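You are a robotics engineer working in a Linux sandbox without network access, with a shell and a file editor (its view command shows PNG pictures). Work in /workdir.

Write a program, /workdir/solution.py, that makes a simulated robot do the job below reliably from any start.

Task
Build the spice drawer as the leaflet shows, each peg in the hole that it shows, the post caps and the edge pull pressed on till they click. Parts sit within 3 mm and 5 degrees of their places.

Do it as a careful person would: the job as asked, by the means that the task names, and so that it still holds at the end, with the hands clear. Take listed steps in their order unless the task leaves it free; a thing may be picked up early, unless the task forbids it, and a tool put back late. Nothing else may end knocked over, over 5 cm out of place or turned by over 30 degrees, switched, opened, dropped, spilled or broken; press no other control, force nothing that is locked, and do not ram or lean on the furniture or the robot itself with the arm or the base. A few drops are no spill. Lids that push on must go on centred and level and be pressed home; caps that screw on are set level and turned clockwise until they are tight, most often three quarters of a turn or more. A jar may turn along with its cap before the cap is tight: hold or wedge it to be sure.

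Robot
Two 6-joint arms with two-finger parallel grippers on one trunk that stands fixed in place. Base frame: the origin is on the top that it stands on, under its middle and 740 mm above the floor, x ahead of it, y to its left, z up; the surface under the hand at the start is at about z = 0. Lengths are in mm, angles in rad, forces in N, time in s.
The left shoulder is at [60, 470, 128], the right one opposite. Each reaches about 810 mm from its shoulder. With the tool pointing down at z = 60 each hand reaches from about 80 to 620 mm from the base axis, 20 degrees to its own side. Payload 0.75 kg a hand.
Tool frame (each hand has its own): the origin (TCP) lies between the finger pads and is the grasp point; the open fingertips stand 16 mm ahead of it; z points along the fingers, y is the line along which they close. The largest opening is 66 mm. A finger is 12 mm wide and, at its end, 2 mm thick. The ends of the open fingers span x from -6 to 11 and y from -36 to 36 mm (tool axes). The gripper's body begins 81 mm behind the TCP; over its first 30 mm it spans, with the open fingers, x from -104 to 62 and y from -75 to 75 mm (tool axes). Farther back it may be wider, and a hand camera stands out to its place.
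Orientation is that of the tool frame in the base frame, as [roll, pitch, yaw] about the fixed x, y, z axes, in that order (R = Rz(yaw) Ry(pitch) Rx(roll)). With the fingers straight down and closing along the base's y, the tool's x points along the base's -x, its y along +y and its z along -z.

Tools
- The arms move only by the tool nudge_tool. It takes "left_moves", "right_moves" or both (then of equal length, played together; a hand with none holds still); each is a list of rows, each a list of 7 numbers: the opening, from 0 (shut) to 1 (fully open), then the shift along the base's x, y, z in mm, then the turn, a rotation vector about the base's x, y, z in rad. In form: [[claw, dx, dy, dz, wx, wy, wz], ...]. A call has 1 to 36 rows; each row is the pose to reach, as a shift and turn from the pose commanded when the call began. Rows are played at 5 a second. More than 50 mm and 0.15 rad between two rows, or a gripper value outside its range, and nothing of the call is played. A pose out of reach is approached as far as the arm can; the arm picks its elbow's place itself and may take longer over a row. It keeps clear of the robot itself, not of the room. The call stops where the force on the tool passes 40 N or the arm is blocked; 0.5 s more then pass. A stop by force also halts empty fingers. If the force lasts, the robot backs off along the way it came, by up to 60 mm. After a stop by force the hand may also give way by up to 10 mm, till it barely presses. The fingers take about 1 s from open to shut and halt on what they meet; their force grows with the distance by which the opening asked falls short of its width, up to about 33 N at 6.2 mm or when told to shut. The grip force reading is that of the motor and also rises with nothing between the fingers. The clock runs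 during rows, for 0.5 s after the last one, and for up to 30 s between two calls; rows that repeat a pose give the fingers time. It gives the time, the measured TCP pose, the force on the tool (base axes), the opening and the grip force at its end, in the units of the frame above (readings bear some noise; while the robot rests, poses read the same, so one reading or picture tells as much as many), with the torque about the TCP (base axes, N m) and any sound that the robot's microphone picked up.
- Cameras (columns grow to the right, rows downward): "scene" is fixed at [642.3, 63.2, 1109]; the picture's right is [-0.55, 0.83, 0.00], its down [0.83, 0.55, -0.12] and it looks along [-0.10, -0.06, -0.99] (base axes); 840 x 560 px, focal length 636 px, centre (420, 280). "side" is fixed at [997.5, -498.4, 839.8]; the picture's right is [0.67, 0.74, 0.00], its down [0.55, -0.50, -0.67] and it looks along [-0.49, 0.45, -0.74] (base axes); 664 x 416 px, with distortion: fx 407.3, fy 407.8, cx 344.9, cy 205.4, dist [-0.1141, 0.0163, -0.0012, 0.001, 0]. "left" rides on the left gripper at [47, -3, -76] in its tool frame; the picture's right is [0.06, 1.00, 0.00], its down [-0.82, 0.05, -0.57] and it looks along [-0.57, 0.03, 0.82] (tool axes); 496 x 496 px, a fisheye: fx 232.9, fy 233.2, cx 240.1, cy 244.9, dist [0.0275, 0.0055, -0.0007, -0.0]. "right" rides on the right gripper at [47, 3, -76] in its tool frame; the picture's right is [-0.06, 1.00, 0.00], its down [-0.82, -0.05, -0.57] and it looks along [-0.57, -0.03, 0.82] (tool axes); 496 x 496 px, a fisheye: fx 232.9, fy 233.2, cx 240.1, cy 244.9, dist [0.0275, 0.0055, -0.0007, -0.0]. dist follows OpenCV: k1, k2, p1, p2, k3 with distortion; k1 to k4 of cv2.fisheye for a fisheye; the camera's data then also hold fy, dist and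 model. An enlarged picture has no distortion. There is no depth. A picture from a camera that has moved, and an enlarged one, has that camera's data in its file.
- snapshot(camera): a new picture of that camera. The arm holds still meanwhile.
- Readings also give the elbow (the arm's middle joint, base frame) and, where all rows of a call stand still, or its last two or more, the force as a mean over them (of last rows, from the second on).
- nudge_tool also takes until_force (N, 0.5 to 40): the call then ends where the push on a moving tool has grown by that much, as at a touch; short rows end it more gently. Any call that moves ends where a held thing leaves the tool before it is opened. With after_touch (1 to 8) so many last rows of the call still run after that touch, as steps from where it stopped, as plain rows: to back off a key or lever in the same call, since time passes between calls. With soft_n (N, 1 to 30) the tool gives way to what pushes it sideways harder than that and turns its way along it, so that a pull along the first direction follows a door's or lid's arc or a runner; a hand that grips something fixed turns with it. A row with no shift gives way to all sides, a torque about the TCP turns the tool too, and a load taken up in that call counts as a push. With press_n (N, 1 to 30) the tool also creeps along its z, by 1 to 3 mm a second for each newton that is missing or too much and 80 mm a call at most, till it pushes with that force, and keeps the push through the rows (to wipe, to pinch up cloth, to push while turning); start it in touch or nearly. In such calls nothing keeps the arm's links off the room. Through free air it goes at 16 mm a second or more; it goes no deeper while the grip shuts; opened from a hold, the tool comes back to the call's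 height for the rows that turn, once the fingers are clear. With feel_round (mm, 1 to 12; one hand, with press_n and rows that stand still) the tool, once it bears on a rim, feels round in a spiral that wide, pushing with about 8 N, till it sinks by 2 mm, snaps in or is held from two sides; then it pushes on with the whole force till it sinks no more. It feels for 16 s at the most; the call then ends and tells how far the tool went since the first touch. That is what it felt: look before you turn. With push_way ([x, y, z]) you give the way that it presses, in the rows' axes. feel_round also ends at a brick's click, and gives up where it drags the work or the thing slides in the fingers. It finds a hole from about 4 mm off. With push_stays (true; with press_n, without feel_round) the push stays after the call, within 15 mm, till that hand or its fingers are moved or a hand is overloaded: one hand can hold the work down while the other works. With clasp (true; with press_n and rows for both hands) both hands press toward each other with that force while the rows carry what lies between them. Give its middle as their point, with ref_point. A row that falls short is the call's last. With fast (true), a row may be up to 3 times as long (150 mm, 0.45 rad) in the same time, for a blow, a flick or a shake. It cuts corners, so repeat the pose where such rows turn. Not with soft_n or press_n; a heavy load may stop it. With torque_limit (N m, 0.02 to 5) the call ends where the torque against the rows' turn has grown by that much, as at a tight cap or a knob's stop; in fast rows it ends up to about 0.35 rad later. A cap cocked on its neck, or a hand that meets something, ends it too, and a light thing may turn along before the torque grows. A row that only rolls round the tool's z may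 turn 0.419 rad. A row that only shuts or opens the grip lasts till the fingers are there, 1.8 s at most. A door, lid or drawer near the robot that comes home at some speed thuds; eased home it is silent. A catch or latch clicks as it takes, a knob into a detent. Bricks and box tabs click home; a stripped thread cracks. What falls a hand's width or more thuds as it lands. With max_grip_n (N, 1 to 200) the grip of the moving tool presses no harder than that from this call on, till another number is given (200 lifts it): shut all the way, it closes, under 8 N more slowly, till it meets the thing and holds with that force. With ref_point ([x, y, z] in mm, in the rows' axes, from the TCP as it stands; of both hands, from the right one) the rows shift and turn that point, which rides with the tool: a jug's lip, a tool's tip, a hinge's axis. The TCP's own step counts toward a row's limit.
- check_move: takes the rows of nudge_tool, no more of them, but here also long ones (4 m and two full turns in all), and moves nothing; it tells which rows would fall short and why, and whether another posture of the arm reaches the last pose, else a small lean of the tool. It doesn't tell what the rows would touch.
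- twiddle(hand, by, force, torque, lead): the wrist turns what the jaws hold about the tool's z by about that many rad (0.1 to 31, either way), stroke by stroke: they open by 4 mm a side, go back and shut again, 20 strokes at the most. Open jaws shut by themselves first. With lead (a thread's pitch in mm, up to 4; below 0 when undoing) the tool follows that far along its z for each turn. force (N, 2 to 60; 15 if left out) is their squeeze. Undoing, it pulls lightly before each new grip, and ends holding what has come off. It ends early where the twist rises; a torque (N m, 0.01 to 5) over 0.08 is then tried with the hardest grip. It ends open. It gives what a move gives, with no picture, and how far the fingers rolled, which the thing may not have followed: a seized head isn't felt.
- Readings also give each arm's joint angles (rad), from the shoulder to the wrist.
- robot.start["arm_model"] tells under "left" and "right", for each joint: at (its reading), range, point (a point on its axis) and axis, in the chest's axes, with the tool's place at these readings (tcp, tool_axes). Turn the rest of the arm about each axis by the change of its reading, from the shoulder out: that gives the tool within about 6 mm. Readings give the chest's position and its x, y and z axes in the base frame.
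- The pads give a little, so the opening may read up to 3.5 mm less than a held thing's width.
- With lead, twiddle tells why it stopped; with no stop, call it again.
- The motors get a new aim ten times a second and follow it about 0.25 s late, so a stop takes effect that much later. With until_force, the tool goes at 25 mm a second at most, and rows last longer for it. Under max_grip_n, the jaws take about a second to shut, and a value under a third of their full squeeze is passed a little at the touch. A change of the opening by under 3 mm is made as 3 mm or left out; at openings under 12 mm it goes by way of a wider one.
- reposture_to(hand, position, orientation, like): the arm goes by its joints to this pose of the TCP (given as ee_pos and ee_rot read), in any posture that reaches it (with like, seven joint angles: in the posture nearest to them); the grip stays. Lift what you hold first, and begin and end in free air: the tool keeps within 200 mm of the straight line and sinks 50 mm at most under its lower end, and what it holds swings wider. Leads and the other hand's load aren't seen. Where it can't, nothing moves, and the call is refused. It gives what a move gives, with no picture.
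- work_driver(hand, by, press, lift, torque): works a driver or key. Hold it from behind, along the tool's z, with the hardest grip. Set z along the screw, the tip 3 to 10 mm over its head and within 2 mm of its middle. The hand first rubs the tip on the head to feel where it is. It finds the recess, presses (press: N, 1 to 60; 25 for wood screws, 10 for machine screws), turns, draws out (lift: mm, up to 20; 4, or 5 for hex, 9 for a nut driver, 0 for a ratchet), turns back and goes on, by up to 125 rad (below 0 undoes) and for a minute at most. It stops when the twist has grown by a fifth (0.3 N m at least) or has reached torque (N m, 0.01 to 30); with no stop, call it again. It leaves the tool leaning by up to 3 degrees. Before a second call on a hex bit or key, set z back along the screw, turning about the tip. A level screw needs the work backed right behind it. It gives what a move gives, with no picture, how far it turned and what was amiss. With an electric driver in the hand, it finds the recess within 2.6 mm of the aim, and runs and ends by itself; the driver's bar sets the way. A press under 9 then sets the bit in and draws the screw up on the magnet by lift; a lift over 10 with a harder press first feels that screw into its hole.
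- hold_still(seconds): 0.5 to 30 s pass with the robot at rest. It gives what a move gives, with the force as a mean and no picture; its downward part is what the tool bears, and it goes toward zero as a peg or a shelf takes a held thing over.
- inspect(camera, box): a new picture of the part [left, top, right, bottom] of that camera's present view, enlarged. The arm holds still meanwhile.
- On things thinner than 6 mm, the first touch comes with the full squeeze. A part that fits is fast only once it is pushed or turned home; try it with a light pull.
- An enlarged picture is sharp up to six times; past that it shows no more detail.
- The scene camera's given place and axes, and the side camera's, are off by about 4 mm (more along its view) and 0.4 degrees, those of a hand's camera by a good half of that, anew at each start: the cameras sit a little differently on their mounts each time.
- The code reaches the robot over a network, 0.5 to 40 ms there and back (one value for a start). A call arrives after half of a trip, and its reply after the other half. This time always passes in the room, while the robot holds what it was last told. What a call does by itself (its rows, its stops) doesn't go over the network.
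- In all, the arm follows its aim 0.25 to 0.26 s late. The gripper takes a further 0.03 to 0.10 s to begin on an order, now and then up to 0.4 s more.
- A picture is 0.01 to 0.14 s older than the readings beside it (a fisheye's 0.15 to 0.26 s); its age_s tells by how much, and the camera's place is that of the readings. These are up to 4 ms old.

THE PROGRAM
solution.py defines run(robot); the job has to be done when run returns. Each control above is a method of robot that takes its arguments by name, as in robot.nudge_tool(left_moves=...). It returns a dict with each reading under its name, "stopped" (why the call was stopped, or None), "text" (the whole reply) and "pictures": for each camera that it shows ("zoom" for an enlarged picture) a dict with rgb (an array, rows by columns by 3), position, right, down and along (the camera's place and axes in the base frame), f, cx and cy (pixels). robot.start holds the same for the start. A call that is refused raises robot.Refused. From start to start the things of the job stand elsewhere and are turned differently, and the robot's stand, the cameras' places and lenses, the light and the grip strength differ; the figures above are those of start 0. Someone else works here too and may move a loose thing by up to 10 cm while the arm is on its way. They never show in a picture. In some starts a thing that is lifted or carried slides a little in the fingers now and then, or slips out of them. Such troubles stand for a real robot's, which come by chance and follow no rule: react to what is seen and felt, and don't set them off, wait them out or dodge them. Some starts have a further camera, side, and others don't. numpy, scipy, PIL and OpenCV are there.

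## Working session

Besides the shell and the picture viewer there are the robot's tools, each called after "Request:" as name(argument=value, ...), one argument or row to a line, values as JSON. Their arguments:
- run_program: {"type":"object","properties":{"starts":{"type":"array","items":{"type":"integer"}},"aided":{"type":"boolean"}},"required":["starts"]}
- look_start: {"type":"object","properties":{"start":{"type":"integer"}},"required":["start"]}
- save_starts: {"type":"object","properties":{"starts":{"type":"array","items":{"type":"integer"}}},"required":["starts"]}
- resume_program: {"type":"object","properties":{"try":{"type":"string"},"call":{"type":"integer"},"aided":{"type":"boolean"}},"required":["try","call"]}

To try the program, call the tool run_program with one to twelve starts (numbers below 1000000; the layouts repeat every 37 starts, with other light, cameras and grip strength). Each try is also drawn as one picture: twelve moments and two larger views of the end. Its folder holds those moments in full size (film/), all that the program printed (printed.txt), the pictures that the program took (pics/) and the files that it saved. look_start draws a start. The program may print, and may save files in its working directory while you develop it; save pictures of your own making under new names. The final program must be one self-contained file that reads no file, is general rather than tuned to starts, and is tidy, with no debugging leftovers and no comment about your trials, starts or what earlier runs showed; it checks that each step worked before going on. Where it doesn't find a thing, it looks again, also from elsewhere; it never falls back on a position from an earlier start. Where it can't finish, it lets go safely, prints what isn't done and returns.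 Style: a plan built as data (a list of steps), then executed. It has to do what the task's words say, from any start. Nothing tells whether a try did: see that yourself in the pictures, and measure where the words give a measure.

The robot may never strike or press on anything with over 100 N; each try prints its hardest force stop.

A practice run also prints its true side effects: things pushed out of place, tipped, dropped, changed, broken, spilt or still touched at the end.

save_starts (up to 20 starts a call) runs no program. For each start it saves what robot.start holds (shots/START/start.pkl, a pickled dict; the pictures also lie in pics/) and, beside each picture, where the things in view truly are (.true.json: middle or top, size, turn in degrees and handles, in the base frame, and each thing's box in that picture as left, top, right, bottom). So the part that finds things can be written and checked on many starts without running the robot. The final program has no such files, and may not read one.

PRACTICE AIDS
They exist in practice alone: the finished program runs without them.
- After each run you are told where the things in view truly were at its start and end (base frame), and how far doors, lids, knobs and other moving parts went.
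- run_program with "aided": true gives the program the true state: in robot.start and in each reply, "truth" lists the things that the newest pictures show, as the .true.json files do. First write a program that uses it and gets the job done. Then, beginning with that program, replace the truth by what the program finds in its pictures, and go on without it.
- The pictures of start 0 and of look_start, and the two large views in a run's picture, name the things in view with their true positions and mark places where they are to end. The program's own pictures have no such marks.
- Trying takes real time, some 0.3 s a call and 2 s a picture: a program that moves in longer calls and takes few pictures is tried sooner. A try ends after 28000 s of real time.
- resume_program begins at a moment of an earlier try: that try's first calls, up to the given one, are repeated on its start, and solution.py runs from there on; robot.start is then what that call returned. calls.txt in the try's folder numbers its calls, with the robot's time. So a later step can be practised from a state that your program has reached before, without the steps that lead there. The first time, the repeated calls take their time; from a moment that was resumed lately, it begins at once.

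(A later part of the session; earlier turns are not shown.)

```bash
cd /workdir && cat src/survey.py src/carry.py
```

```text
# ---------------------------------------------------------------- taking stock

LEAFLET_LEAN = rot_y(-29.5 * DEG)
IN_RACK = [(BACK_KIND, at(-100, 0, 0, -90)), (RIBBED_KIND, at(-50, 0, 0, -90)), (PLAIN_KIND, at(0, 0, 0, 90)), (LONG_KIND, at(50, 0, 0, 90)),
           (SHORT_KIND, at(100, -75, 0, 90)), (SHORT_KIND, at(100, 75, 0, 90)), (FRONT_KIND, at(-150, 0, 0, 90))]
ON_TRAY = ([(CAP_KIND, at(40, y, 8.1)) for y in TRAY_ROW] + [(POST_KIND, at(-100, y)) for y in TRAY_ROW]
           + [(PULL_KIND, at(105, 0, 17.2))] + [(PEG_KIND, at(-30, y)) for y in TRAY_ROW])
PLACES = {RACK_KIND: IN_RACK, TRAY_KIND: ON_TRAY}
STOCK = [kind for kind, _ in IN_RACK + ON_TRAY]
LOOKOUTS = [((400, 400, 300), -2.0, 0.1), ((470, 330, 250), -1.2, 0.0), ((400, 440, 250), 0.3, -0.2)]
ON_A_TOP = (8, 8, 0.01, 0.01, 0.01, 3)


def clear_the_view(cell):
    """Lifts each arm from the shoulder and swings it to its own side."""
    for arm in cell.arms:
        q = arm.read_joints()
        reach = norm(arm.T[:2, 3] - arm.base[:2])
        arm.swing(q - [0, max(0.02, (350 - arm.T[2, 3]) / reach), 0, 0, 0, 0], PARKED[arm.hand])
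        arm.renew_aim()


def lookouts(cell):
    """Names one camera after another, with the arms placed anew for each view of the table."""
    cell.park()
    yield "scene"
    for arm in cell.arms:
        for point, heading, pitch in LOOKOUTS:
            cell.travel(arm, tool_pose(np.multiply(point, (1, arm.side, 1)), arm.side * heading, pitch))
            yield from ("scene", arm.hand)
        cell.park(arm)


def seek(cell, kind, finder, *more):
    """Looks from one place after another till the finder gives something."""
    for camera in lookouts(cell):
        found = finder(cell, camera, cell.link.picture(camera), kind, *more)
        if found is not None:
            cell.park()
            return found
    raise Trouble(f"the {kind.name} wasn't found")


def unexplained(cell, camera, view, colour):
    """How much each pixel looks like the colour, leaving out the robot, the known parts and the leaflet."""
    sight, bodies = cell.sight([view])
    known = np.zeros((view.height, view.width), np.uint8)
    for body in set(sight.bodies) - {bodies[t] for t in cell.fixtures}:
        paint(known, view, SAME, body.shape, sight.in_camera(body, view))
    return likeness(view.tint - cell.wood.get(camera, cell.wood["scene"]), colour) * (1 - cv2.dilate(known, np.ones((3, 3))))


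def best_fit(cell, camera, shape, poses, sigma, pivot=None, but=()):
    """Of rough poses of a shape, the one that fits a close-up best, as a body. The things in but hide nothing."""
    found = []
    for T in poses:
        view = cell.link.close_up(camera, cell.eye(camera), apply(T, shape.corners), 4.0)
        sight, bodies = cell.sight([view])
        body = Body(shape, T, sigma, pivot=inv(T) @ pose(apply(T, shape.middle)) if pivot is None else pivot)
        sight.bodies = [b for b in sight.bodies if b not in [bodies[t] for t in but]] + [body]
        sight.best_of(body, sight.search(body, offset_grid((9, 1), (9, 1), 0, 0, 0, (4, 1)), [view], [body], slack=3) + [body.T])
        shown('fit ' + camera, sight, {None: body}, [None], cell)  #dev
        found.append(body)
    return max(found, key=lambda body: body.score * ramp(body.count, 0, 25), default=Body(shape, SAME))


def find_board(cell, camera, view, kind):
    """Finds the drawer bottom, and sets the scene camera's pose right by it."""
    board = Body(BOTTOM, spot_board(view, cell.eye(camera)), (20, 20, 0.01, 0.01, 0.01, 5))
    Sight({view: Body(None, cell.eye(camera))}, [board]).refine((5, 3))
    scene = Body(None, cell.scene, (4, 4, 8, 0.4, 0.4, 0.4))
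    close = cell.link.close_up("scene", cell.scene, apply(board.T, BOTTOM.corners))
    if Sight({close: scene}, [board]).refine((12, 6, 3, 2)) < WELL_SEEN:
        return None
    cell.scene, cell.home, cell.wood["scene"] = scene.T, board.T, wood_tint(close, scene.T, board.T)
    return cell.add(kind, board.T)


def follow(cell, fixture):
    """Looks where a fixture stands now, with all that is on it, as it may have been pushed; gives how far it has gone."""
    before, corners = fixture.T, fixture.corners
    things = [t for t in cell.things if fixture in (t, t.holder)]
    group = Group([(t.kind.shape, inv(before) @ t.T) for t in things])
    body = best_fit(cell, "scene", group, [before], ON_A_TOP, SAME, things)
    if body.score < 0.8 * fixture.score or gap(body.T, before)[0] > 5:
        view, rough = cell.link.picture("scene"), Body(group, before)
        poses = Sight({view: Body(None, cell.scene)}, [rough]).search(rough, offset_grid((111, 3), (111, 3), 0, 0, 0, (30, 1.5)), [view], [rough])
        body = best_fit(cell, "scene", group, poses + [body.T], ON_A_TOP, SAME, things)
    log('  follow', fixture.kind.name, '%.2f' % body.score, vec(inv(before) @ body.T), 'from home %s' % vec(inv(cell.home) @ body.T) if fixture is cell.board else '')  #dev
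    if body.score > SEEN:
        fixture.put(body.T)
        fixture.score = body.score
    elif fixture is cell.board:
        raise Trouble("the drawer bottom wasn't found again")
    return np.abs(corners - fixture.corners).max()


def find_leaflet(cell, camera, view, kind):
    rough = spot(view, cell.eye(camera), unexplained(cell, camera, view, kind.colour), LEAFLET, turned([LEAFLET_LEAN], range(-15, 16, 3)), 2)
    sheet = best_fit(cell, camera, LEAFLET, [T for _, T in rough], (15, 15, 3, 1, 2, 3), inv(LEAFLET_LEAN))
    return cell.add(kind, sheet.T) if sheet.score > GONE else None


def read_leaflet(cell, camera, view, kind):
    """Gives the holes that the leaflet shows for the pegs."""
    sheet = cell.loose(kind)[0].T
    drawing = apply(sheet, [(0, y, z) for y in (70, 185) for z in (0, 100)])
    return read_drawing(cell.link.close_up(camera, cell.eye(camera), drawing), cell.eye(camera), sheet)


def find_holder(cell, camera, view, kind, top, marks):
    """Finds the rack or the tray by the first few parts on it."""
    places = PLACES[kind]
    group = Group([(k.shape, T) for k, T in places[:marks]])
    like = unexplained(cell, camera, view, places[0][0].colour)
    rough = spot(view, cell.eye(camera), like, group, turned([at(0, 0, top)], range(-24, 25, 3)), 3)
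    body = best_fit(cell, camera, Group([(group, SAME), (kind.shape, SAME)]), [T for score, T in rough if score > 0.7 * rough[0][0]], ON_A_TOP)
    return cell.add(kind, body.T) if body.score > SEEN else None


def turn_about_if_wrong(cell, part, views):
    """Turns a part about in the mind if the pictures clearly show its marks so; says whether they did."""
    middle, axes = apply(part.T, part.kind.shape.middle * (1, 0, 1)), part.T[:3, [1, 2] if part.kind.long else [0, 1]].T
    ways, evidence = [part.T, turned_about(part.T, middle, np.pi * max(axes, key=lambda axis: abs(axis[2])))], []
    for T in ways:
        part.put(T, part.holder)
        sight, _ = cell.sight(views)
        sight.bodies.append(Body(part.kind.marks, T, (0.5, 0.5, 0.5, 0.1, 0.1, 0.1)))
        sight.refine((5, 3))
        evidence.append((sight.bodies[-1].score - (0.3 if part.kind.long else 0.5)) * sight.bodies[-1].count)
    log('  marks', part.kind.name, np.array(evidence))  #dev
    wrong = evidence[1] > evidence[0] + 10
    part.put(ways[int(wrong)], part.holder)
    return wrong


def find_part(cell, camera, view, kind):
    """Looks all over the table for one more part of a kind, in each way that it can rest."""
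    eye, stances = cell.eye(camera), []
    for rest in kind.rests:
        stances += turned([rest], range(0, 360 // (len(kind.turns) if abs(rest[2, 2]) > 0.9 else 1), 4 if kind.long else 15))
    like = unexplained(cell, camera, view, kind.colour)
    rough = spot(view, eye, like if kind.long else without_long_patches(view, eye, like, 140), kind.shape, stances, 5, level=cell.level)
    body = best_fit(cell, camera, kind.shape, [T for score, T in rough if score > max(0.2, 0.7 * rough[0][0])], (8, 8, 1, 3, 3, 4))
    if body.score * ramp(body.count, 0, 25) < 0.5:
        return None
    ray, corners = apply(body.T, kind.shape.middle) - eye[:3, 3], apply(body.T, kind.shape.corners)
    part = cell.add(kind, shifted(body.T, -ray / ray[2] * min(p[2] - cell.level(p, 4) for p in corners)))
    if kind.marks:
        turn_about_if_wrong(cell, part, [cell.link.close_up(camera, eye, around(apply(part.T, kind.shape.middle), 45), 5.0)])
    return part


def check_parts(cell):
    """Looks for each part where it was last, and in the empty places of the tray and the rack; forgets those that aren't there."""
    for fixture in cell.fixtures:
        for kind, place in PLACES.get(fixture.kind, ()):
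            if cell.lacks(kind) and all(gap(fixture.T @ place, t.T)[0] > 15 for t in cell.things if t.kind is kind):
                cell.add(kind, fixture.T @ place, fixture)
    parts = [t for t in cell.things if t.kind in STOCK and not isinstance(t.holder, Arm)]
    while parts:
        near = [t for t in parts if t.holder is parts[0].holder and gap(t.T, parts[0].T)[0] < 350]
        bodies = cell.from_above({part: (1, 1, 0.2, 0.3, 0.3, 1) for part in near})
        for part in near:
            parts.remove(part)
            if bodies[part].score < (GONE if part.fitted else SEEN) and bodies[part].count > 5:
                cell.forget(part)
            elif not part.fitted:
                part.put(bodies[part].T, part.holder)


def look_round(cell):
    """Takes stock of the fixtures and the parts from above."""
    for fixture in cell.fixtures:
        follow(cell, fixture)
    check_parts(cell)
    for kind in STOCK:
        if cell.lacks(kind):
            find_part(cell, "scene", cell.link.picture("scene"), kind)


def sight_board(cell, arm):
    """Has a hand look at the drawer bottom and the tray, and learn from it where it truly is."""
    view = cell.link.picture(arm.hand)
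    sight, bodies = cell.sight([view], (), [t for t in cell.things if t.kind in (BOTTOM_KIND, TRAY_KIND, PEG_KIND)], (15, 15, 15, 4, 4, 4))
    camera, seen = bodies[arm.hand], [b for b in sight.bodies if b.used]
    grid = offset_grid(0, 0, (8, 8), (4, 0.7), (4, 0.7), (3, 1)) if arm.sightings else offset_grid(0, 0, (15, 15), (11, 1), (11, 1), (8, 2))
    share = sight.best_of(camera, sight.search(camera, grid, [view], seen, slack=3, keep=3 if arm.sightings else 8) + [camera.T], (12, 8, 4, 2))
    shown('cal', sight, bodies, [], cell)  #dev
    if share > 0.5:
        before = arm.camera  #dev
        arm.learn(camera.T, camera.spread)
        cell.wood[arm.hand] = wood_tint(view, camera.T, cell.board.T)
        log('  cal %.2f' % share, vec(inv(before) @ camera.T), vec(inv(arm.camera) @ camera.T))  #dev


def sight_fingers(cell, arm):
    """Has a hand look at its own open fingers, to learn where its camera sits."""
    view = cell.link.picture(arm.hand)
    mount, fingers = Body(None, arm.mount, (2.3, 2.3, 2.3, 0.1, 0.1, 0.1)), Body(OPEN_FINGERS, SAME)
    sight = Sight({view: mount}, [fingers])
    if sight.best_of(mount, sight.search(mount, offset_grid((6, 0.7), (6, 0.7), (6, 1.5), 0, 0, 0), [view], [fingers], slack=1), (4, 3, 2)) > 0.7:
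        log('mount', as_vector(inv(arm.mount) @ mount.T), fingers.score)  #dev
        arm.mount = mount.T


def calibrate(cell, arm):
    """Learns how an arm's readings err, from looks at the drawer bottom from a few sides."""
    side, arm.error, arm.sightings = arm.side, np.zeros(15), []
    for offset, heading, pitch in [((10, 110, 190), -0.6, 0.45), ((-30, 60, 140), -1.4, 0.6), ((40, 110, 120), -0.3, 0.8), ((20, 60, 110), -0.9, 0.75)]:
        T = tool_pose(cell.board.T[:3, 3] + np.multiply(offset, (1, side, 1)), side * heading, pitch)
        while arm.posture(T)[2] < 0.95:
            T = shifted(T, (-5, 5 * side, 0))
        cell.travel(arm, T)
        if not arm.sightings:
            sight_fingers(cell, arm)
        sight_board(cell, arm)
    cell.park(arm)
    if follow(cell, cell.board) > 3 or len(arm.sightings) < 2:
        raise Trouble(f"the {arm.hand} hand didn't get a steady view of the drawer bottom")


# ---------------------------------------------------------------- picking up, passing and carrying

NEARBY, ASIDE = offset_grid((6, 1), (6, 1), (4, 2), 0, 0, (2, 2)), offset_grid(0, (6, 1), (4, 2), 0, 0, (2, 1))
SLID, HELD_OUT = offset_grid((24, 2), 0, (24, 2), 0, (40, 2), 0), offset_grid((8, 1), (8, 1), (8, 1), 0, 0, 0)


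def arrive(arm, T, start, tolerance):
    """Comes slowly from start to a tool pose, and once more with its miss made up if that is too large."""
    aim = T
    for _ in range(3):
        arm.go(shifted(start, aim[:3, 3] - T[:3, 3]), speed=12)
        arm.go(aim, speed=5)
        miss = arm.T[:3, 3] - T[:3, 3]
        if (np.abs(miss @ T[:3, :3]) < tolerance).all():
            return
        aim = shifted(aim, -0.5 * miss)


def lay_on_pads(arm):
    """Takes the faces of what a hand holds to lie flat on the pads, wherever it has slid between them."""
    arm.load.local = small_pose(as_vector(arm.load.local @ arm.grasp) * (1, 0, 1, 0, 1, 0)) @ inv(arm.grasp)


def close_on(arm, part, grip):
    arm.grip(0, rows=2)
    log('  closed', arm.hand[0], arm.width, 'off', vec(inv(arm.T) @ part.T @ grip.G), 'F', arm.reading('grasp_force'))  #dev
    if not -4 < arm.width - grip.width < 2.5:
        part.kind.shun(grip.G)
        arm.grip(grip.width + PICK_SPREAD)
        arm.stand()
        arm.go(arm.T @ at(0, 0, -STAND_OFF), speed=8)
        raise Trouble(f"the fingers didn't close on the {part.kind.name}")
    arm.stand()
    part.put(part.T, arm)
    arm.load, arm.load_width, arm.grasp = part, grip.width, grip.G
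    lay_on_pads(arm)


def check_hold(arm):
    if not arm.holds:
        raise Trouble(f"the {arm.load.kind.name} slipped out of the fingers")


def reach_for(cell, part, grip):
    """Brings the open fingers round a part."""
    arm = grip.arm
    arm.grip(grip.width + PICK_SPREAD)
    near = part.T @ grip.G @ at(0, 0, -STAND_OFF)
    cell.travel_near(arm, [near @ at(0, 0, -40), shifted(near, 40 * UP), shifted(near @ at(0, 0, -15), 15 * UP), near])
    sigma = EDGE_ON if part.kind.long else LEANING if part.kind in (PEG_KIND, POST_KIND) else STANDING
    for offsets in (ASIDE if part.kind.long else NEARBY, None):
        bodies = cell.from_hands({arm: around((part.T @ grip.G)[:3, 3], 35)}, {part: sigma}, cell.fixtures, offsets)
        if bodies[part].score < SEEN:
            cell.forget(part)
            raise Trouble(f"the {part.kind.name} isn't where it was")
        cell.believe(bodies, [part])
        if offsets is not None:
            if part.kind.marks and turn_about_if_wrong(cell, part, cell.last_views):
                raise Trouble(f"the {part.kind.name} stands the other way round")
            arm.go(part.T @ grip.G @ at(0, 0, -STAND_OFF), speed=12)
    arrive(arm, part.T @ grip.G, part.T @ grip.G @ at(0, 0, -20), (2.0, 2.5, 2.0))


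def pick_up(cell, part, grip):
    try:
        reach_for(cell, part, grip)
    except Trouble:
        part.kind.shun(grip.G)
        raise
    close_on(grip.arm, part, grip)
    grip.arm.go(shifted(grip.arm.T, UP * LIFT), speed=6)
    check_hold(grip.arm)
    cell.back_off(grip.arm)


def look_at_load(cell, arm, used, points):
    """Has both hands measure how a part lies in the fingers of one, and where it is among the used things."""
    part = arm.load
    check_hold(arm)
    lay_on_pads(arm)
    bodies = cell.from_hands({arm: points, arm.other: np.vstack([points, part.corners])}, {part: HELD}, used, SLID)
    if bodies[part].score < SEEN:
        raise Trouble(f"the {part.kind.name} can't be made out in the fingers")
    cell.believe(bodies, [part])


def hold_out(cell, part, meeting):
    cell.travel(part.holder, meeting @ inv(part.local))
    check_hold(part.holder)


def pass_over(cell, part, meeting, grip):
    giver, taker = part.holder, grip.arm
    hold_out(cell, part, meeting)
    taker.grip(grip.width + PASS_SPREAD)
    near = part.T @ grip.G @ at(0, 0, -STAND_OFF)
    cell.travel_near(taker, [near @ at(0, 0, -35), near @ at(0, 0, -15), near])
    sigma = (1.5, 5, 1.5, 2, 0.7, 2) if part.kind.long else (5, 5, 5, 2, 2, 2)
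    for offsets in (HELD_OUT * (0.25, 1, 0.25, 1, 1, 1) if part.kind.long else HELD_OUT, None):
        body = cell.from_hands({taker: around((part.T @ grip.G)[:3, 3], 35)}, {part: sigma}, (), offsets)[part]
        check_hold(giver)
        if body.score < SEEN:
            raise Trouble(f"the {part.kind.name} can't be made out for the hand-over")
        taker.bias = squared_up(part.T @ inv(body.T) @ taker.bias)
        if offsets is not None:
            taker.go(part.T @ grip.G @ at(0, 0, -STAND_OFF + 8), speed=12)
    arrive(taker, part.T @ grip.G, part.T @ grip.G @ at(0, 0, -20), (1.5, 2.5, 1.5))
    close_on(taker, part, grip)
    giver.load = None
    giver.relax()
    giver.grip(giver.load_width + RELEASE_SPREAD, rows=2)
    giver.stand()
    giver.go(giver.T @ at(0, 0, -STAND_OFF - 15), speed=10)
    check_hold(taker)
    cell.park(giver)


def find_route(cell, step, parts):
    """The part in a hand, or else the best of these parts at rest, and the way for it to the hand that can do the step."""
    kind, obstacles, ends = step.kind, cell.obstacles(*[part for part in parts if cell.on_board(part)]), {}
    for arm in cell.arms:
        ends[arm] = grips_at(arm, kind, cell.board.T @ step.release, step.rise, RELEASE_SPREAD, obstacles, kind.blindness())
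        ends[arm].cost += step.strain(arm, cell.board.T, ends[arm].G)
    for arm in cell.arms:
        if arm.load:
            grip = Grips(arm, inv(arm.load.local)[None], np.array([arm.load_width]), np.zeros(1))
            return arm.load, best_route(kind, [Route(step.costs(cell, arm).min(), [grip[0]], [])], [grip], ends, obstacles)
    best = None, Route(np.inf, [], [])
    for most in (1, 3):
        for part in parts:
            best = min(best, (part, route_from_rest(kind, part.T, ends, cell.obstacles(part), most)), key=lambda way: way[1].cost)
            if best[1].cost < 1:
                break
        if np.isfinite(best[1].cost):
            break
    return best


def fetch(cell, step, parts):
    """Gets one of the parts into the hand that can do the step; gives that arm."""
    part, route = find_route(cell, step, parts)
    if route.meetings and isinstance(part.holder, Arm):
        hold_out(cell, part, route.meetings[0])
        cell.watch(part.holder, part.T[None])
        look_at_load(cell, part.holder, (), part.corners)
        cell.park(part.holder.other)
        part, route = find_route(cell, step, parts)
    if np.isinf(route.cost):
        raise NoWay(f"there is no way to get a {step.kind.name} to its place")
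    log(' route %.1f' % route.cost, part.T[:3, 3], [(g.arm.hand[0], g.G[:3, 3], 'h%.0f p%.2f r%d' % (np.arctan2(g.G[1, 2], g.G[0, 2]) / DEG, np.arccos(-g.G[2, 2]), g.G[2, 0] > 0)) for g in route.grips])  #dev
    if not isinstance(part.holder, Arm):
        pick_up(cell, part, route.grips[0])
    for meeting, grip in zip(route.meetings, route.grips[1:]):
        pass_over(cell, part, meeting, grip)
    return part.holder


def table_spots(cell, part, arm, rests):
    """Poses in which a part could rest on the table on an arm's side and in view from above, and how far each is from all other things."""
    grid = np.meshgrid(np.arange(220, 621, 40), arm.side * np.arange(180, 501, 40), np.arange(-150, 181, 30) * DEG)
    x, y, yaw = (a.ravel() for a in grid)
    poses = np.concatenate([pose(np.c_[x, y, 0 * x]) @ rot_z(yaw) @ rest for rest in rests])
    poses[:, 2, 3] = -(poses[:, 2, :3] @ part.kind.shape.corners.T).min(1)
    lens = cell.link.lenses["scene"]
    poses = poses[lens.inside(lens.project(apply(inv(cell.scene), poses[:, :3, 3])), 35)]
    others = Blocks.joined([ROBOT_FRAME] + [t.kind.shape.blocks.at(t.T) for t in cell.things if t is not part])
    return poses, part.kind.shape.blocks.at(poses).clearance(others, 70.0)


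def set_down(cell, arm):
    """Lays what a hand holds on a free spot of the table, as flat as it can."""
    part = arm.load
    poses, room = table_spots(cell, part, arm, part.kind.rests + [pose(R=part.T[:3, :3])])
    cost = access_cost(arm, poses @ inv(part.local), arm.load_width, LIFT, RELEASE_SPREAD, cell.obstacles())
    put_down(cell, arm, poses[np.argmin(np.minimum(cost, 1e3) + 1e3 * (room < 15) - room / 30 + np.linspace(0, 5, len(poses)))])


def put_down(cell, arm, T):
    tool = T @ inv(arm.load.local)
    cell.travel_near(arm, [shifted(tool, UP * height) for height in (60, LIFT)])
    check_hold(arm)
    arm.bear([shifted(tool, UP * 8)], np.zeros(3), np.zeros(3), speed=8)
    arm.bear([tool], -2 * UP, np.zeros(3), speed=3)
    release(cell, arm, T)


def release(cell, arm, T, holder=None):
    """Opens the fingers, as wide as there is room for, on a part that rests at T, and draws them back."""
    arm.relax()
    part, arm.load = arm.load, None
    part.put(T, holder)
    widths = np.minimum(66, arm.load_width + np.array([26, 20, 14, RELEASE_SPREAD]))
    way = arm.T @ np.array([at(0, 0, -share * STAND_OFF) for share in (0, 0.4, 1)])
    room = np.array([hand_blocks(width, arm.load_width).at(way).clearance(cell.obstacles(part), 4.0).min() for width in widths])
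    arm.grip(widths[np.argmax(room > room[-1] - 0.5)], rows=2)
    arm.go(way[-1], speed=7)
```

```bash
cd /workdir && sed -n 1,260p src/work.py
```

```text
# ---------------------------------------------------------------- fitting the parts

SEATED, UNSEATED = (1.5, 1, 4, 2, 2, 2), offset_grid((6, 2), (6, 2), (14, 2), (6, 3), (6, 2), 0)


@dataclass
class Step:
    """One part to fit: its place on the drawer bottom, how it goes in, and the heights over its place at which it may catch.
    It is let go drop mm over its place; one that clicks on is brought in with its outer side lowered by the angle dip."""
    kind: Kind
    place: np.ndarray
    how: object
    ledges: tuple
    drop: float = 0.0
    dip: float = 0.0
    part: Thing = None

    def __str__(self):
        return f"the {self.kind.name} at ({self.place[0, 3]:.0f}, {self.place[1, 3]:.0f}) on the drawer bottom"

    @property
    def release(self):
        return shifted(self.place, UP * self.drop)

    @property
    def rise(self):
        return self.ledges[0] + 14 - self.drop

    @property
    def outward(self):
        return unit(np.sign(self.place[:3, 3]) * (1, 1, 0))

    def strain(self, arm, board, G):
        """What it costs an arm with these grips to dip the part."""
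        dipped = turned_about(self.place, self.place[:3, 3], np.cross(UP, self.outward) * self.dip)
        return awkwardness(arm.posture(board @ dipped @ G)) / 2 if self.dip else 0.0

    @property
    def done(self):
        return self.part is not None and self.part.fitted

    def do(self, cell):
        for fixture in cell.fixtures:
            if fixture is cell.board or any(part.holder is fixture for part in cell.loose(self.kind)):
                follow(cell, fixture)
        if not cell.loose(self.kind):
            seek(cell, self.kind, find_part)
        parts = cell.loose(self.kind)
        fit_part(cell, fetch(cell, self, [part for part in parts if cell.on_board(part)] or parts), self)

    def costs(self, cell, arm):
        """What it costs an arm to fit its load as it holds it, for each turn that leaves the part the same."""
        G = self.kind.turns @ inv(arm.load.local)
        cost = access_cost(arm, cell.board.T @ self.release @ G, arm.load_width, self.rise, RELEASE_SPREAD, cell.obstacles())
        return cost + self.strain(arm, cell.board.T, G)


class Fitting:
    """An arm with a part over the place where the part belongs, and the other hand looking on.
    Offsets are poses of the part in the frame of that place; lag is how far the arm trails them on its way down."""

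    def __init__(self, cell, arm, step):
        self.cell, self.arm, self.step, self.part, self.lag = cell, arm, step, arm.load, SAME
        self.snags, self.clicks, self.engaged = 0, cell.link.clicks, False
        places = step.place @ step.kind.turns
        reach = reach_cost(arm, cell.board.T @ places @ inv(self.part.local), 0)
        self.place = places[np.argmin(np.minimum(step.costs(cell, arm), 50 + np.minimum(reach, 50)))]
        self.outward = step.outward @ self.place[:3, :3]
        cell.travel_near(arm, [self.tool(at(0, 0, step.ledges[0] + extra)) for extra in (40, 30, 20, 14)])
        cell.watch(arm, self.goal @ np.array([at(0, 0, step.ledges[0] + 3), at(0, 0, step.drop)]))
        gripped = self.part.local
        self.look(np.zeros(3))
        distance, angle = gap(inv(gripped), inv(self.part.local))
        if (distance > 6 or angle > 6 * DEG) and np.isinf(step.costs(cell, arm).min()):
            raise Trouble(f"the {step.kind.name} has slid too far in the fingers")

    @property
    def goal(self):
        return self.cell.board.T @ self.place

    @property
    def offset(self):
        return inv(self.goal) @ self.part.T

    def tool(self, offset):
        return self.goal @ inv(self.lag) @ offset @ inv(self.part.local)

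    def where(self, point):
        """How far a point of the part is from where it belongs."""
        return apply(self.offset, point) - point

    def look(self, nose):
        """Measures the offset anew; but not along a panel that is engaged, as what it touches then leans with it."""
        points = np.vstack([around(apply(T, nose), 22) for T in (self.part.T, self.goal @ at(0, 0, self.step.ledges[0]))])
        held = apply(inv(self.part.local), PAD_MIDDLE[:3, 3])
        before = self.where(held)
        look_at_load(self.cell, self.arm, self.cell.drawer, points)
        if self.engaged:
            log('   held back %.1f' % (before - self.where(held))[0])  #dev
            self.arm.bias = shifted(self.arm.bias, self.goal[:3, 0] * (before - self.where(held))[0])
        state(self, 'look', nose)  #dev

    @property
    def clicked(self):
        return self.cell.link.clicks > self.clicks

    def try_bearing(self, offsets, point, force=0.0, aside=(0, 0, 0), speed=2.0):
        """Goes through the offsets with a point of the part pressing down by a force, and aside; says whether it came through."""
        point = apply(self.part.local, point)
        return self.arm.bear([self.tool(o) for o in offsets], self.goal[:3, :3] @ aside - UP * force, point, speed) and self.arm.holds

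    def bear(self, *how, **more):
        if not self.try_bearing(*how, **more):
            check_hold(self.arm)
            raise Snag(f"the {self.part.kind.name} met with too much force")

    def line_up(self, nose, start, offset, tolerance):
        """Comes from start to an offset, each time by the same way so that the joints' friction acts alike,
        till the nose is over its spot within the tolerance."""
        for attempt in range(4):
            self.bear([start], nose, speed=5)
            self.bear([offset], nose, speed=3)
            self.lag = self.offset @ inv(offset) @ self.lag
            state(self, 'lined', nose)  #dev
            if attempt == 0:
                self.look(nose)
            miss = apply(self.offset, nose) - apply(offset, nose)
            if norm(miss * (1, 1, 0.3)) < tolerance * (1 + attempt / 4):
                return

    def peck(self, nose, ledge, offset, spots, aside, tolerance):
        """Lines the nose up over one spot after another and sets it down, till it is felt and then seen to sink past the ledge.
        offset gives the part's offset for a spot and a height of the nose."""
        for spot in spots:
            self.line_up(nose, offset(spot + aside, ledge + 10), offset(spot, ledge + 3), tolerance)
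            self.bear([offset(spot, ledge - 6)], nose)
            state(self, 'felt', nose)  #dev
            if self.where(nose)[2] < ledge - 2.5:
                self.look(nose)
                if self.where(nose)[2] < ledge - 2.5:
                    return
        raise Snag(f"the {self.part.kind.name} didn't find its way in")

    def check_seat(self, height, *points):
        for point in points:
            miss = self.where(point)
            if miss[2] > height or norm(miss[:2]) > 8 or self.offset[2, 2] < np.cos(10 * DEG):
                raise Snag(f"the {self.part.kind.name} didn't go home")

    def draw_out(self):
        """Sets the part straight where it is, so that it doesn't take its neighbours along, and lifts it clear."""
        self.arm.relax()
        self.look(np.zeros(3))
        self.lag, self.engaged = SAME, False
        heights = [max(self.where(nose)[2] for nose in self.part.kind.noses), self.step.ledges[0] + 14]
        self.bear([at(0, 0, height) for height in (heights[0], max(heights))], np.zeros(3), speed=3)


def state(job, tag, nose=(0, 0, 0)):  #dev
    log('  ', tag, job.where(nose), 'tilt', vec(job.offset)[3:], 'F', np.array(job.arm.reading('wrist_force')), 'call', CALLS[0])  #dev


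def push_in(job):
    """Pegs and posts: pecks at the hole till the part goes in, and presses it home."""
    ledge = job.step.ledges[0]
    nose = np.array([0, 0, -ledge])
    sideways = unit(np.cross(UP, job.arm.T[:3, 3] - job.arm.shoulder)) @ job.goal[:3, :3]
    spots = [rot_z(2.4 * k + job.snags)[:2, 0] * max(0, (0.3 + 0.15 * job.snags) * (k - 1)) for k in range(7)]
    job.peck(nose, ledge, lambda spot, height: at(*spot, height), spots, 4 * sideways[:2], 0.45)
    for force in (6.0, 10.0):
        job.bear([at(0, 0, 2)], nose, force)
        state(job, 'home', nose)  #dev
        job.look(nose)
        if job.where(nose)[2] < 1.2:
            break
    job.check_seat(5, nose)


def slide_in(job):
    """Panels: at each ledge, pecks in first the end that is nearer the fingers and then the other, and lowers the part home."""
    ledges, middle = job.step.ledges, apply(inv(job.part.local), (0, 0, 0))
    first, second = sorted(job.part.kind.noses, key=lambda nose: norm(nose - middle))
    along, length = unit(first - second), norm(first - second)
    across = np.cross(UP, along)
    spots = np.array([0, 0, 1, -1, 2, -2, 3, -3]) * (0.7 + 0.2 * job.snags)

    def ends(aside, height, other_aside, other_height, shift):
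        turning = (across * (other_height - height) - UP * (other_aside - aside)) / length
        return shifted(turned_about(SAME, first, turning), across * aside + UP * height + along * shift)

    for ledge, shift in zip(ledges, (2.2, 1.0)):
        job.peck(first, ledge, lambda spot, height: ends(spot, height, spot, ledge + 7, -shift), spots, 4, 0.6)
        job.engaged = True
        job.bear([ends(0, ledge - 6, 0, ledge + 9, shift)], first)
        job.peck(second, ledge, lambda spot, height: ends(0, ledge - 7, spot, height, shift), spots, 4, 0.6)
        job.bear([at(0, 0, ledge - 11)], middle)
        job.look(first)
        job.check_seat(ledge - 5, first, second)
    height = ledges[-1] - 11
    while height > job.step.drop:
        height = max(height - 20, job.step.drop)
        job.bear([at(0, 0, height)], middle, speed=4)
        state(job, 'lower', first)  #dev
        job.check_seat(height + 9, middle)
    if not job.step.drop:
        job.bear([SAME], middle, 2.0)
    job.look(first)
    job.check_seat(job.step.drop + 6.5, first, second)


def hook_over(job, nose, slant=SAME):
    """Dips a rim over the outer side of its seat, draws it in against that side, and levels it till the inner rim drops too."""
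    ledge, out = job.step.ledges[0], job.outward

    def dipped(aside, height, share=1.0):
        return shifted(turned_about(SAME, nose, np.cross(UP, out) * job.step.dip * share) @ slant, out * aside + UP * height)

    job.arm.go(job.tool(dipped(0, ledge + 14, 0.5)), speed=8)
    job.look(nose)
    job.arm.go(job.tool(dipped(5, ledge + 6)), speed=3)
    state(job, 'near', nose)  #dev
    weight = 1.2 + job.snags
    job.bear([dipped(5, ledge)], nose, weight)
    state(job, 'down', nose)  #dev
    for pull in (2.0, 3.0):
        job.bear([dipped(-3, ledge)], nose, weight, -pull * out)
        state(job, 'drawn', nose)  #dev
        job.bear([dipped(-3, ledge, -0.2)], nose, weight + 0.3, -pull * out)
        state(job, 'level', nose)  #dev
        job.bear([dipped(0, ledge - 4, 0)], nose, weight + 0.8)
        state(job, 'back', nose)  #dev
        if job.where(nose)[2] > ledge - 3:
            job.look(nose)
        if job.where(nose)[2] < ledge - 3 or job.clicked:
            return
        weight += 0.8
    raise Snag(f"the {job.part.kind.name} didn't slip over its seat")


def press_home(job):
    """Presses harder and harder, keeping the part centred, till it clicks or the fingers can do no more."""
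    aside, middle = np.zeros(2), np.zeros(3)
    for force in range(4, 37, 4):
        if job.clicked or job.arm.reading("wrist_force")[2] > 28 or not job.try_bearing([at(*aside, 1)], middle, force):
            break
        aside -= 0.7 * job.where(middle)[:2]
        state(job, 'force %d' % force)  #dev
    job.arm.relax()
    if job.arm.holds and not job.clicked:
        job.look(middle)
        job.check_seat(5, middle)


def cap_on(job):
    hook_over(job, np.array([0, 0, -job.step.ledges[0]]))
    press_home(job)
```

```bash
cd /workdir && sed -n 260,500p src/work.py; cat src/main.py
```

```text
def pull_on(job):
    """Sets the pull astride the front with one end low, slides that end against the end of the notch, and lowers the other."""
    along = np.array([0, 1, 0]) * np.sign((inv(job.goal) @ job.arm.T)[1, 2] + 1e-9) * -1
    end = 40 * along
    slant = shifted(turned_about(SAME, end, np.cross(UP, along) * 4 * DEG), -4 * along)
    hook_over(job, end - UP * job.step.ledges[0], slant)
    job.bear([slant], end, 2.0)
    state(job, 'sunk', end)  #dev
    job.look(end)
    job.bear([shifted(slant, 6 * along)], end, 1.5, 1.5 * along)
    state(job, 'slid', end)  #dev
    job.bear([pose(2 * along)], np.zeros(3), 2.0, 1.0 * along)
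    state(job, 'flat', end)  #dev
    job.look(end)
    press_home(job)


def press_down(cell, point, most):
    """Presses on a point of the drawer with shut fingertips, harder and harder up to a force, or till something clicks."""
    cell.park()
    heading, pitch, roll = (a.ravel() for a in np.meshgrid(np.arange(-180, 180, 10) * DEG, np.arange(0.2, 1.05, 0.1), (0, np.pi)))
    tips = np.c_[np.where(roll, -3.5, 7), 0 * roll, 16 + 0 * roll]
    tools = tool_pose(point, heading, pitch) @ rot_z(roll) @ pose(-tips)
    costs = {arm: access_cost(arm, shifted(tools, UP * 12), 0, 30, 0, cell.obstacles()) + 2 * pitch for arm in cell.arms}
    arm = min(costs, key=lambda arm: costs[arm].min())
    if np.isinf(costs[arm].min()):
        return
    tool, tip, clicks = tools[costs[arm].argmin()], tips[costs[arm].argmin()], cell.link.clicks
    arm.grip(0)
    cell.travel_near(arm, [shifted(tool, UP * height) for height in (60, 35)])
    cell.believe(cell.from_hands({arm: around(point, 60)}, {}, cell.drawer))
    arrive(arm, shifted(tool, UP * 6), shifted(tool, UP * 20), 1.5)
    for force in np.arange(3, most + 1, 5):
        if cell.link.clicks > clicks or not arm.bear([tool], -UP * force, tip, speed=2):
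            break
        log('   press', force, apply(arm.T, tip) - point, np.array(arm.reading('wrist_force')))  #dev
        tool = shifted(tool, -0.7 * (apply(arm.T, tip) - point) * (1, 1, 0))
    arm.relax()
    arm.go(shifted(arm.T, UP * 35), speed=6)
    arm.grip(66)


def top_of(part, T):
    """Where to press on a part at T: the middle of its top, or for a panel a point towards its higher end."""
    low, high = part.kind.shape.bounds
    reach = 0.6 * high[0] * np.sign(T[2, 0]) if part.kind.long else 0
    return apply(T, (reach, 0, high[2]))


def check_fit(cell, arm, part):
    """Looks how a part that has been let go sits, and presses it down if it stands proud;
    if it isn't in its place even then, it counts as loose again."""
    place = part.T
    points = np.vstack([part.corners, around(place[:3, 3], 35)])
    for pressed in (False, True):
        body = cell.from_hands({arm: points, arm.other: points}, {part: SEATED}, cell.drawer, UNSEATED)[part]
        miss = as_vector(inv(place) @ body.T)
        log('  seat', part.kind.name, '%.2f/%d' % (body.score, body.count), vec(inv(place) @ body.T))  #dev
        if body.score < SEEN:
            cell.forget(part)
            break
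        centred = norm(miss[:2]) < 4.5 and norm(miss[3:]) < 8 * DEG
        if centred and miss[2] < 2.8:
            return
        if pressed or not centred:
            part.put(body.T, cell.board)
            part.fitted = False
            break
        posts = {arm: arm.read_joints() for arm in cell.arms}
        press_down(cell, top_of(part, body.T), 13)
        cell.park()
        for watcher, post in posts.items():
            cell.travel(watcher, post)
    raise Trouble(f"the {part.kind.name} didn't stay in its place")


def fit_part(cell, arm, step):
    """Fits the part that a hand holds, starting afresh where it snags; lets go and checks how it sits."""
    job = Fitting(cell, arm, step)
    while True:
        try:
            step.how(job)
            break
        except Snag as snag:
            log('SNAG', snag, 'call', CALLS[0])  #dev
            job.snags += 1
            job.draw_out()
            if job.snags == 3 or np.isinf(step.costs(cell, arm).min()):
                raise snag
    step.part, job.part.fitted = job.part, True
    release(cell, arm, job.goal, cell.board)
    check_fit(cell, arm, job.part)
    if step.dip and not job.clicked:
        press_down(cell, top_of(job.part, job.goal), 43)
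    cell.park(arm.other, arm)


def share_caps(cell):
    """Passes caps across the bare drawer bottom till each hand has two on its own side of the table."""
    for _ in range(8):
        follow(cell, cell.board)
        caps = cell.loose(CAP_KIND)
        passing = [cap for cap in caps if cell.on_board(cap)]
        own = {arm: [cap for cap in caps if cap not in passing and cap.T[1, 3] * arm.side > 0] for arm in cell.arms}
        taker = min(own, key=lambda arm: len(own[arm]))
        if passing:
            poses, room = table_spots(cell, passing[0], taker, CAP_KIND.rests[:1])
            costs = [access_cost(taker, poses @ tool_pose((0, 0, 20), 0, pitch), 66, LIFT, 0, cell.obstacles()) for pitch in (0, 0.9)]
            parts, T = passing, poses[np.argmin(np.minimum(costs, 20).sum(0) - room / 10 + 100 * (room < 15))]
        elif len(own[taker.other]) > 2:
            parts, T = own[taker.other], cell.board.T @ at(-30, np.clip(apply(inv(cell.board.T), cell.board.T[:3, 3] * (1, 0, 1))[1], -90, 90), 8.1)
        else:
            return
        step = Step(CAP_KIND, inv(cell.board.T) @ T, None, (18,))
        arm = fetch(cell, step, parts)
        put_down(cell, arm, T @ CAP_KIND.turns[step.costs(cell, arm).argmin()])
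        cell.park()


# ---------------------------------------------------------------- sliding the drawer within reach

FINGERTIP, SQUEEZE = np.array([0.0, 0.0, 14.0]), 6.5


def stances(cell, steps):
    """Poses for the drawer near the one it first had, with a cost for how hard the steps that are left would be there; the best first."""
    start = cell.board.T
    poses = np.array([start] + [pose((x, y, 0)) @ cell.home @ rot_z(degrees * DEG)
                                for x in (0, -10, -20, -30) for y in range(-24, 25, 12) for degrees in range(-24, 25, 3)])
    others = Blocks.joined([t.kind.shape.blocks.at(t.T) for t in cell.things if t not in cell.drawer])
    room = np.min([BOTTOM.blocks.at(np.array([blend(start, T, s) for T in poses])).clearance(others) for s in (0.5, 1)], 0)
    distance, angle = np.array([gap(start, T) for T in poses]).T
    cost = np.where(distance + angle > 1e-3, 1 + 2 * ramp(room, 10, 4) + 100 * (room < 3) + distance / 40 + angle, 0)
    built = [BOTTOM.blocks]
    for step in steps:
        if not step.done:
            G, width, weakness = step.kind.grips
            G = (step.kind.turns[:, None] @ G).reshape(-1, 4, 4)
            width, weakness = np.tile(width, len(step.kind.turns)), np.tile(weakness + step.kind.blindness(), len(step.kind.turns))
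            some = cell.random.permutation(np.flatnonzero((G[:, 2, 2] < 0) & (weakness < 4)))[:500]
            weakness = weakness[some] + tightness(step.release @ G[some], width[some], RELEASE_SPREAD, Blocks.joined(built))
            grips = Grips(None, G[some], width[some], weakness).sample(120)
            least = np.min([(reach_cost(arm, poses[:, None] @ step.release @ grips.G, step.rise) + step.strain(arm, poses[:, None], grips.G)
                             + grips.cost).min(1) for arm in cell.arms], 0)
            cost += np.minimum(least, 10) ** 2 / 4
        built.append(step.kind.shape.blocks.at(step.place))
    log('  stance', vec(inv(start) @ poses[cost.argmin()]), '%.1f' % cost.min(), 'room %.1f' % room[cost.argmin()], 'as is %.1f' % cost[(distance + angle).argmin()])  #dev
    return poses[np.argsort(cost)]


def pinch_poses(cell, goal):
    """For each hand, the tool's pose on the drawer bottom with its shut fingers just off the side edge; None if there is no room."""
    board, holds = cell.board, {}
    heading, pitch, roll = (a.ravel() for a in np.meshgrid(np.arange(-180, 180, 10) * DEG, np.arange(0.1, 1.05, 0.1), (0, np.pi)))
    skew = 40 * np.clip(yaw_of(inv(board.T) @ goal) / (10 * DEG), -1, 1)
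    for arm, side in zip(cell.arms, SIDE.values()):
        tools = np.concatenate([tool_pose((x - side * skew, 148 * side, -10), heading, pitch) @ rot_z(roll) @ pose(-FINGERTIP) for x in (-40, -15, 10)])
        own = Blocks.joined([t.kind.shape.blocks.at(t.local if t.fitted else SAME) for t in cell.drawer])
        cost = tightness(shifted(tools, (0, 4 * side, 0)), np.zeros(len(tools)), 0, own) + 6 * (tools[:, 1, 2] * side + 0.45) ** 2
        cost += np.max([access_cost(arm, blend(board.T, goal, s) @ tools, 0, 40, 0, cell.obstacles(*cell.drawer)) for s in (0, 0.5, 1)], 0)
        if np.isinf(cost.min()):
            return None
        holds[arm] = tools[cost.argmin()]
        log('  pinch', arm.hand, '%.1f' % cost.min(), apply(tools[cost.argmin()], FINGERTIP), tools[cost.argmin()][:3, 2] * 10)  #dev
    return holds


def slide_drawer(cell, goal, holds):
    """Pinches the drawer bottom by its side edges between both hands' fingertips and slides it to a new pose."""
    board, start = cell.board, cell.board.T
    for arm, hold in holds.items():
        beside = start @ shifted(hold, (0, 4 * arm.side, 0))
        arm.grip(0)
        cell.travel_near(arm, [beside @ at(0, 0, -back) for back in (70, STAND_OFF)])
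        cell.believe(cell.from_hands({arm: around(apply(beside, FINGERTIP), 60)}, {}, cell.drawer + cell.fixtures))
        arm.go(beside @ at(0, 0, -STAND_OFF), beside, speed=6)
    drag = {arm: np.zeros(3) for arm in holds}

    def push(way, squeeze):
        aims = {arm: arm.aims_along(arm.joints_for(way @ hold), drag[arm] - way[:, :3, 1] * arm.side * squeeze, FINGERTIP) for arm, hold in holds.items()}
        ran = play(cell.link, aims)
        log('  tips', [apply(inv(way[-1]) @ arm.T, FINGERTIP) for arm in holds], [np.array(arm.reading('wrist_force')) for arm in holds], [d.copy() for d in drag.values()])  #dev
        return ran

    holds = {arm: shifted(hold, (0, -6 * arm.side, 0)) for arm, hold in holds.items()}
    for squeeze in (1.0, SQUEEZE / 2, SQUEEZE):
        if not push(np.array([start] * 6), squeeze):
            raise Trouble("the arms met something as they took hold of the drawer bottom")
        if squeeze == SQUEEZE / 2:
            holds = {arm: inv(start) @ arm.T for arm in holds}
    tips, done = np.array([apply(hold, FINGERTIP) for hold in holds.values()]), 0.0
    for share in (0.2, 0.5, 0.8, 1, 1, 1):
        meant = blend(start, goal, share)
        ran = push(np.array([blend(start, goal, s) for s in np.linspace(done, share, 9)[1:]] + [meant]), SQUEEZE)
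        now = np.array([apply(inv(meant) @ arm.T, FINGERTIP) for arm in holds])
        if abs(norm(now[0] - now[1]) - norm(tips[0] - tips[1])) > 14 or np.abs(now[:, 2] - tips[:, 2]).max() > 10:
            raise Trouble("the drawer bottom slipped from between the fingertips")
        swing = rot_z(np.cross(unit(tips[0] - tips[1]), unit(now[0] - now[1]))[2])
        board.put(meant @ shifted(swing, (now - apply(swing, tips)).mean(0) * (1, 1, 0)))
        distance, angle = gap(board.T, goal)
        log('  slid', share, vec(inv(meant) @ board.T))  #dev
        if not ran or distance < 3 and angle < DEG:
            break
        for arm, tip in zip(holds, tips):
            drag[arm][:2] += 0.8 * np.linalg.solve(arm.give(FINGERTIP)[:2, :2], (apply(meant, tip) - apply(board.T, tip))[:2])
            drag[arm] *= min(1, 0.6 * SQUEEZE / max(norm(drag[arm]), 1e-9))
        done = share
    play(cell.link, {arm: arm.slack_aims() for arm in holds})
    for arm in holds:
        aside = shifted(arm.T, board.T[:3, 1] * 5 * arm.side)
        arm.go(aside, aside @ at(0, 0, -STAND_OFF), speed=6)
    cell.park()
    log('  believed', vec(inv(goal) @ board.T))  #dev
    look_round(cell)
    log('  seen', vec(inv(goal) @ board.T))  #dev


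def bring_within_reach(cell, steps):
    """Slides the drawer, if need be, to where the steps that are left can best be done."""
    for _ in range(3):
        for goal in stances(cell, steps)[:12]:
            if max(gap(goal, cell.board.T)) < 1e-3:
                return
            holds = pinch_poses(cell, goal)
            if holds:
                slide_drawer(cell, goal, holds)
                break


# ---------------------------------------------------------------- the job

ATTEMPTS = 6


@dataclass
class Chore:
    """A step that fits no part."""
    aim: str
    action: object
    done: bool = False

    def __str__(self):
        return self.aim

    def do(self, cell):
        self.action(cell)
        self.done = True


def plan(holes):
    """The leaflet's steps; places are in the frame of the drawer bottom, with x to its front."""
    corners = [at(108, -128), at(108, 128, 0, 90), at(-108, -128, 0, -90), at(-108, 128, 0, 180)]
    uprights = [Step(PEG_KIND, at(x, y), push_in, (11.2,)) for x, y in holes] + [Step(POST_KIND, corner, push_in, (13.7,)) for corner in corners]
    rest = [Step(RIBBED_KIND, at(0, -128), slide_in, (80,)),
            Step(PLAIN_KIND, at(0, 128), slide_in, (80,)),
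            Step(FRONT_KIND, at(108, 0, 0, 90), slide_in, (80,)),
            Step(BACK_KIND, at(-108, 0, 0, -90), slide_in, (80,)),
            Step(LONG_KIND, at(-2.5, 0, 0, 180), slide_in, (70, 52), drop=10),
            *[Step(SHORT_KIND, at(x, -64, 0, 90), slide_in, (70, 53), drop=10) for x in (-35, 35)],
            *[Step(CAP_KIND, shifted(corner, UP * POST_HEIGHT), cap_on, (8,), dip=10 * DEG) for corner in corners],
            Step(PULL_KIND, at(108, 0, NOTCH_HEIGHT), pull_on, (10,), dip=5 * DEG)]
    return [Chore("the caps laid out", share_caps), *uprights,
            Chore("the drawer within reach", lambda cell: bring_within_reach(cell, rest)), *rest, Chore("a last look", look_round)]


def take_stock(cell):
    """Finds everything on the table and calibrates the arms; gives the holes for the pegs."""
    clear_the_view(cell)
    cell.board = seek(cell, BOTTOM_KIND, find_board)
    seek(cell, LEAFLET_KIND, find_leaflet)
    seek(cell, RACK_KIND, find_holder, RACK_TOP, 3)
    seek(cell, TRAY_KIND, find_holder, TRAY_TOP, 8)
    look_round(cell)
    for arm in cell.arms:
        insist(cell, calibrate, arm)
    for kind in STOCK:
        if cell.lacks(kind):
            seek(cell, kind, find_part)
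    return seek(cell, LEAFLET_KIND, read_leaflet)


def withdraw(cell):
    """Takes the strain off the arms and brings them out of the way, with what they still hold."""
    for arm in cell.arms:
        arm.relax()
        if arm.load and not arm.holds:
            cell.forget(arm.load)
            arm.load = None
        if not arm.load and arm.width > 66 * arm.claw + 2:
            arm.grip(arm.width + RELEASE_SPREAD, rows=2)
        cell.back_off(arm)
    cell.park()


def insist(cell, action, *more):
    """Tries an action till it works, taking stock anew after each trouble."""
    for attempt in range(1, ATTEMPTS + 1):
        try:
            if attempt > 1:
                withdraw(cell)
                look_round(cell)
            return action(cell, *more)
        except Trouble as trouble:
            log('TROUBLE', trouble, 'call', CALLS[0])  #dev
            tripped(cell)  #dev
            if attempt == ATTEMPTS:
                raise
            print(f"Trying again, as {trouble}.")


def advance(cell, steps):
    """Does the first step that isn't done; that may be an earlier one whose part has come loose."""
    step = next(step for step in steps if not step.done)
    if any(arm.load and arm.load.kind is not getattr(step, "kind", None) for arm in cell.arms):
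        let_go(cell)
    try:
        step.do(cell)
    except NoWay:
        let_go(cell)
        bring_within_reach(cell, [s for s in steps if isinstance(s, Step)])
        raise


def let_go(cell):
    withdraw(cell)
    for arm in cell.arms:
        if arm.load:
            set_down(cell, arm)
    cell.park()


def run(robot):
    cell, steps = Cell(robot), None
    try:
        steps = plan(take_stock(cell))
        for _ in range(len(steps) + ATTEMPTS):
            if not all(step.done for step in steps):
                insist(cell, advance, steps)
    except Trouble as trouble:
        print(f"Stopped, as {trouble}.")
        try:
            let_go(cell)
        except Trouble as more:
            print(f"The hands couldn't be cleared, as {more}.")
    undone = ["the whole drawer"] if steps is None else [str(step) for step in steps if not step.done]
    print("Not done: " + "; ".join(undone) if undone else "The spice drawer is built.")
```

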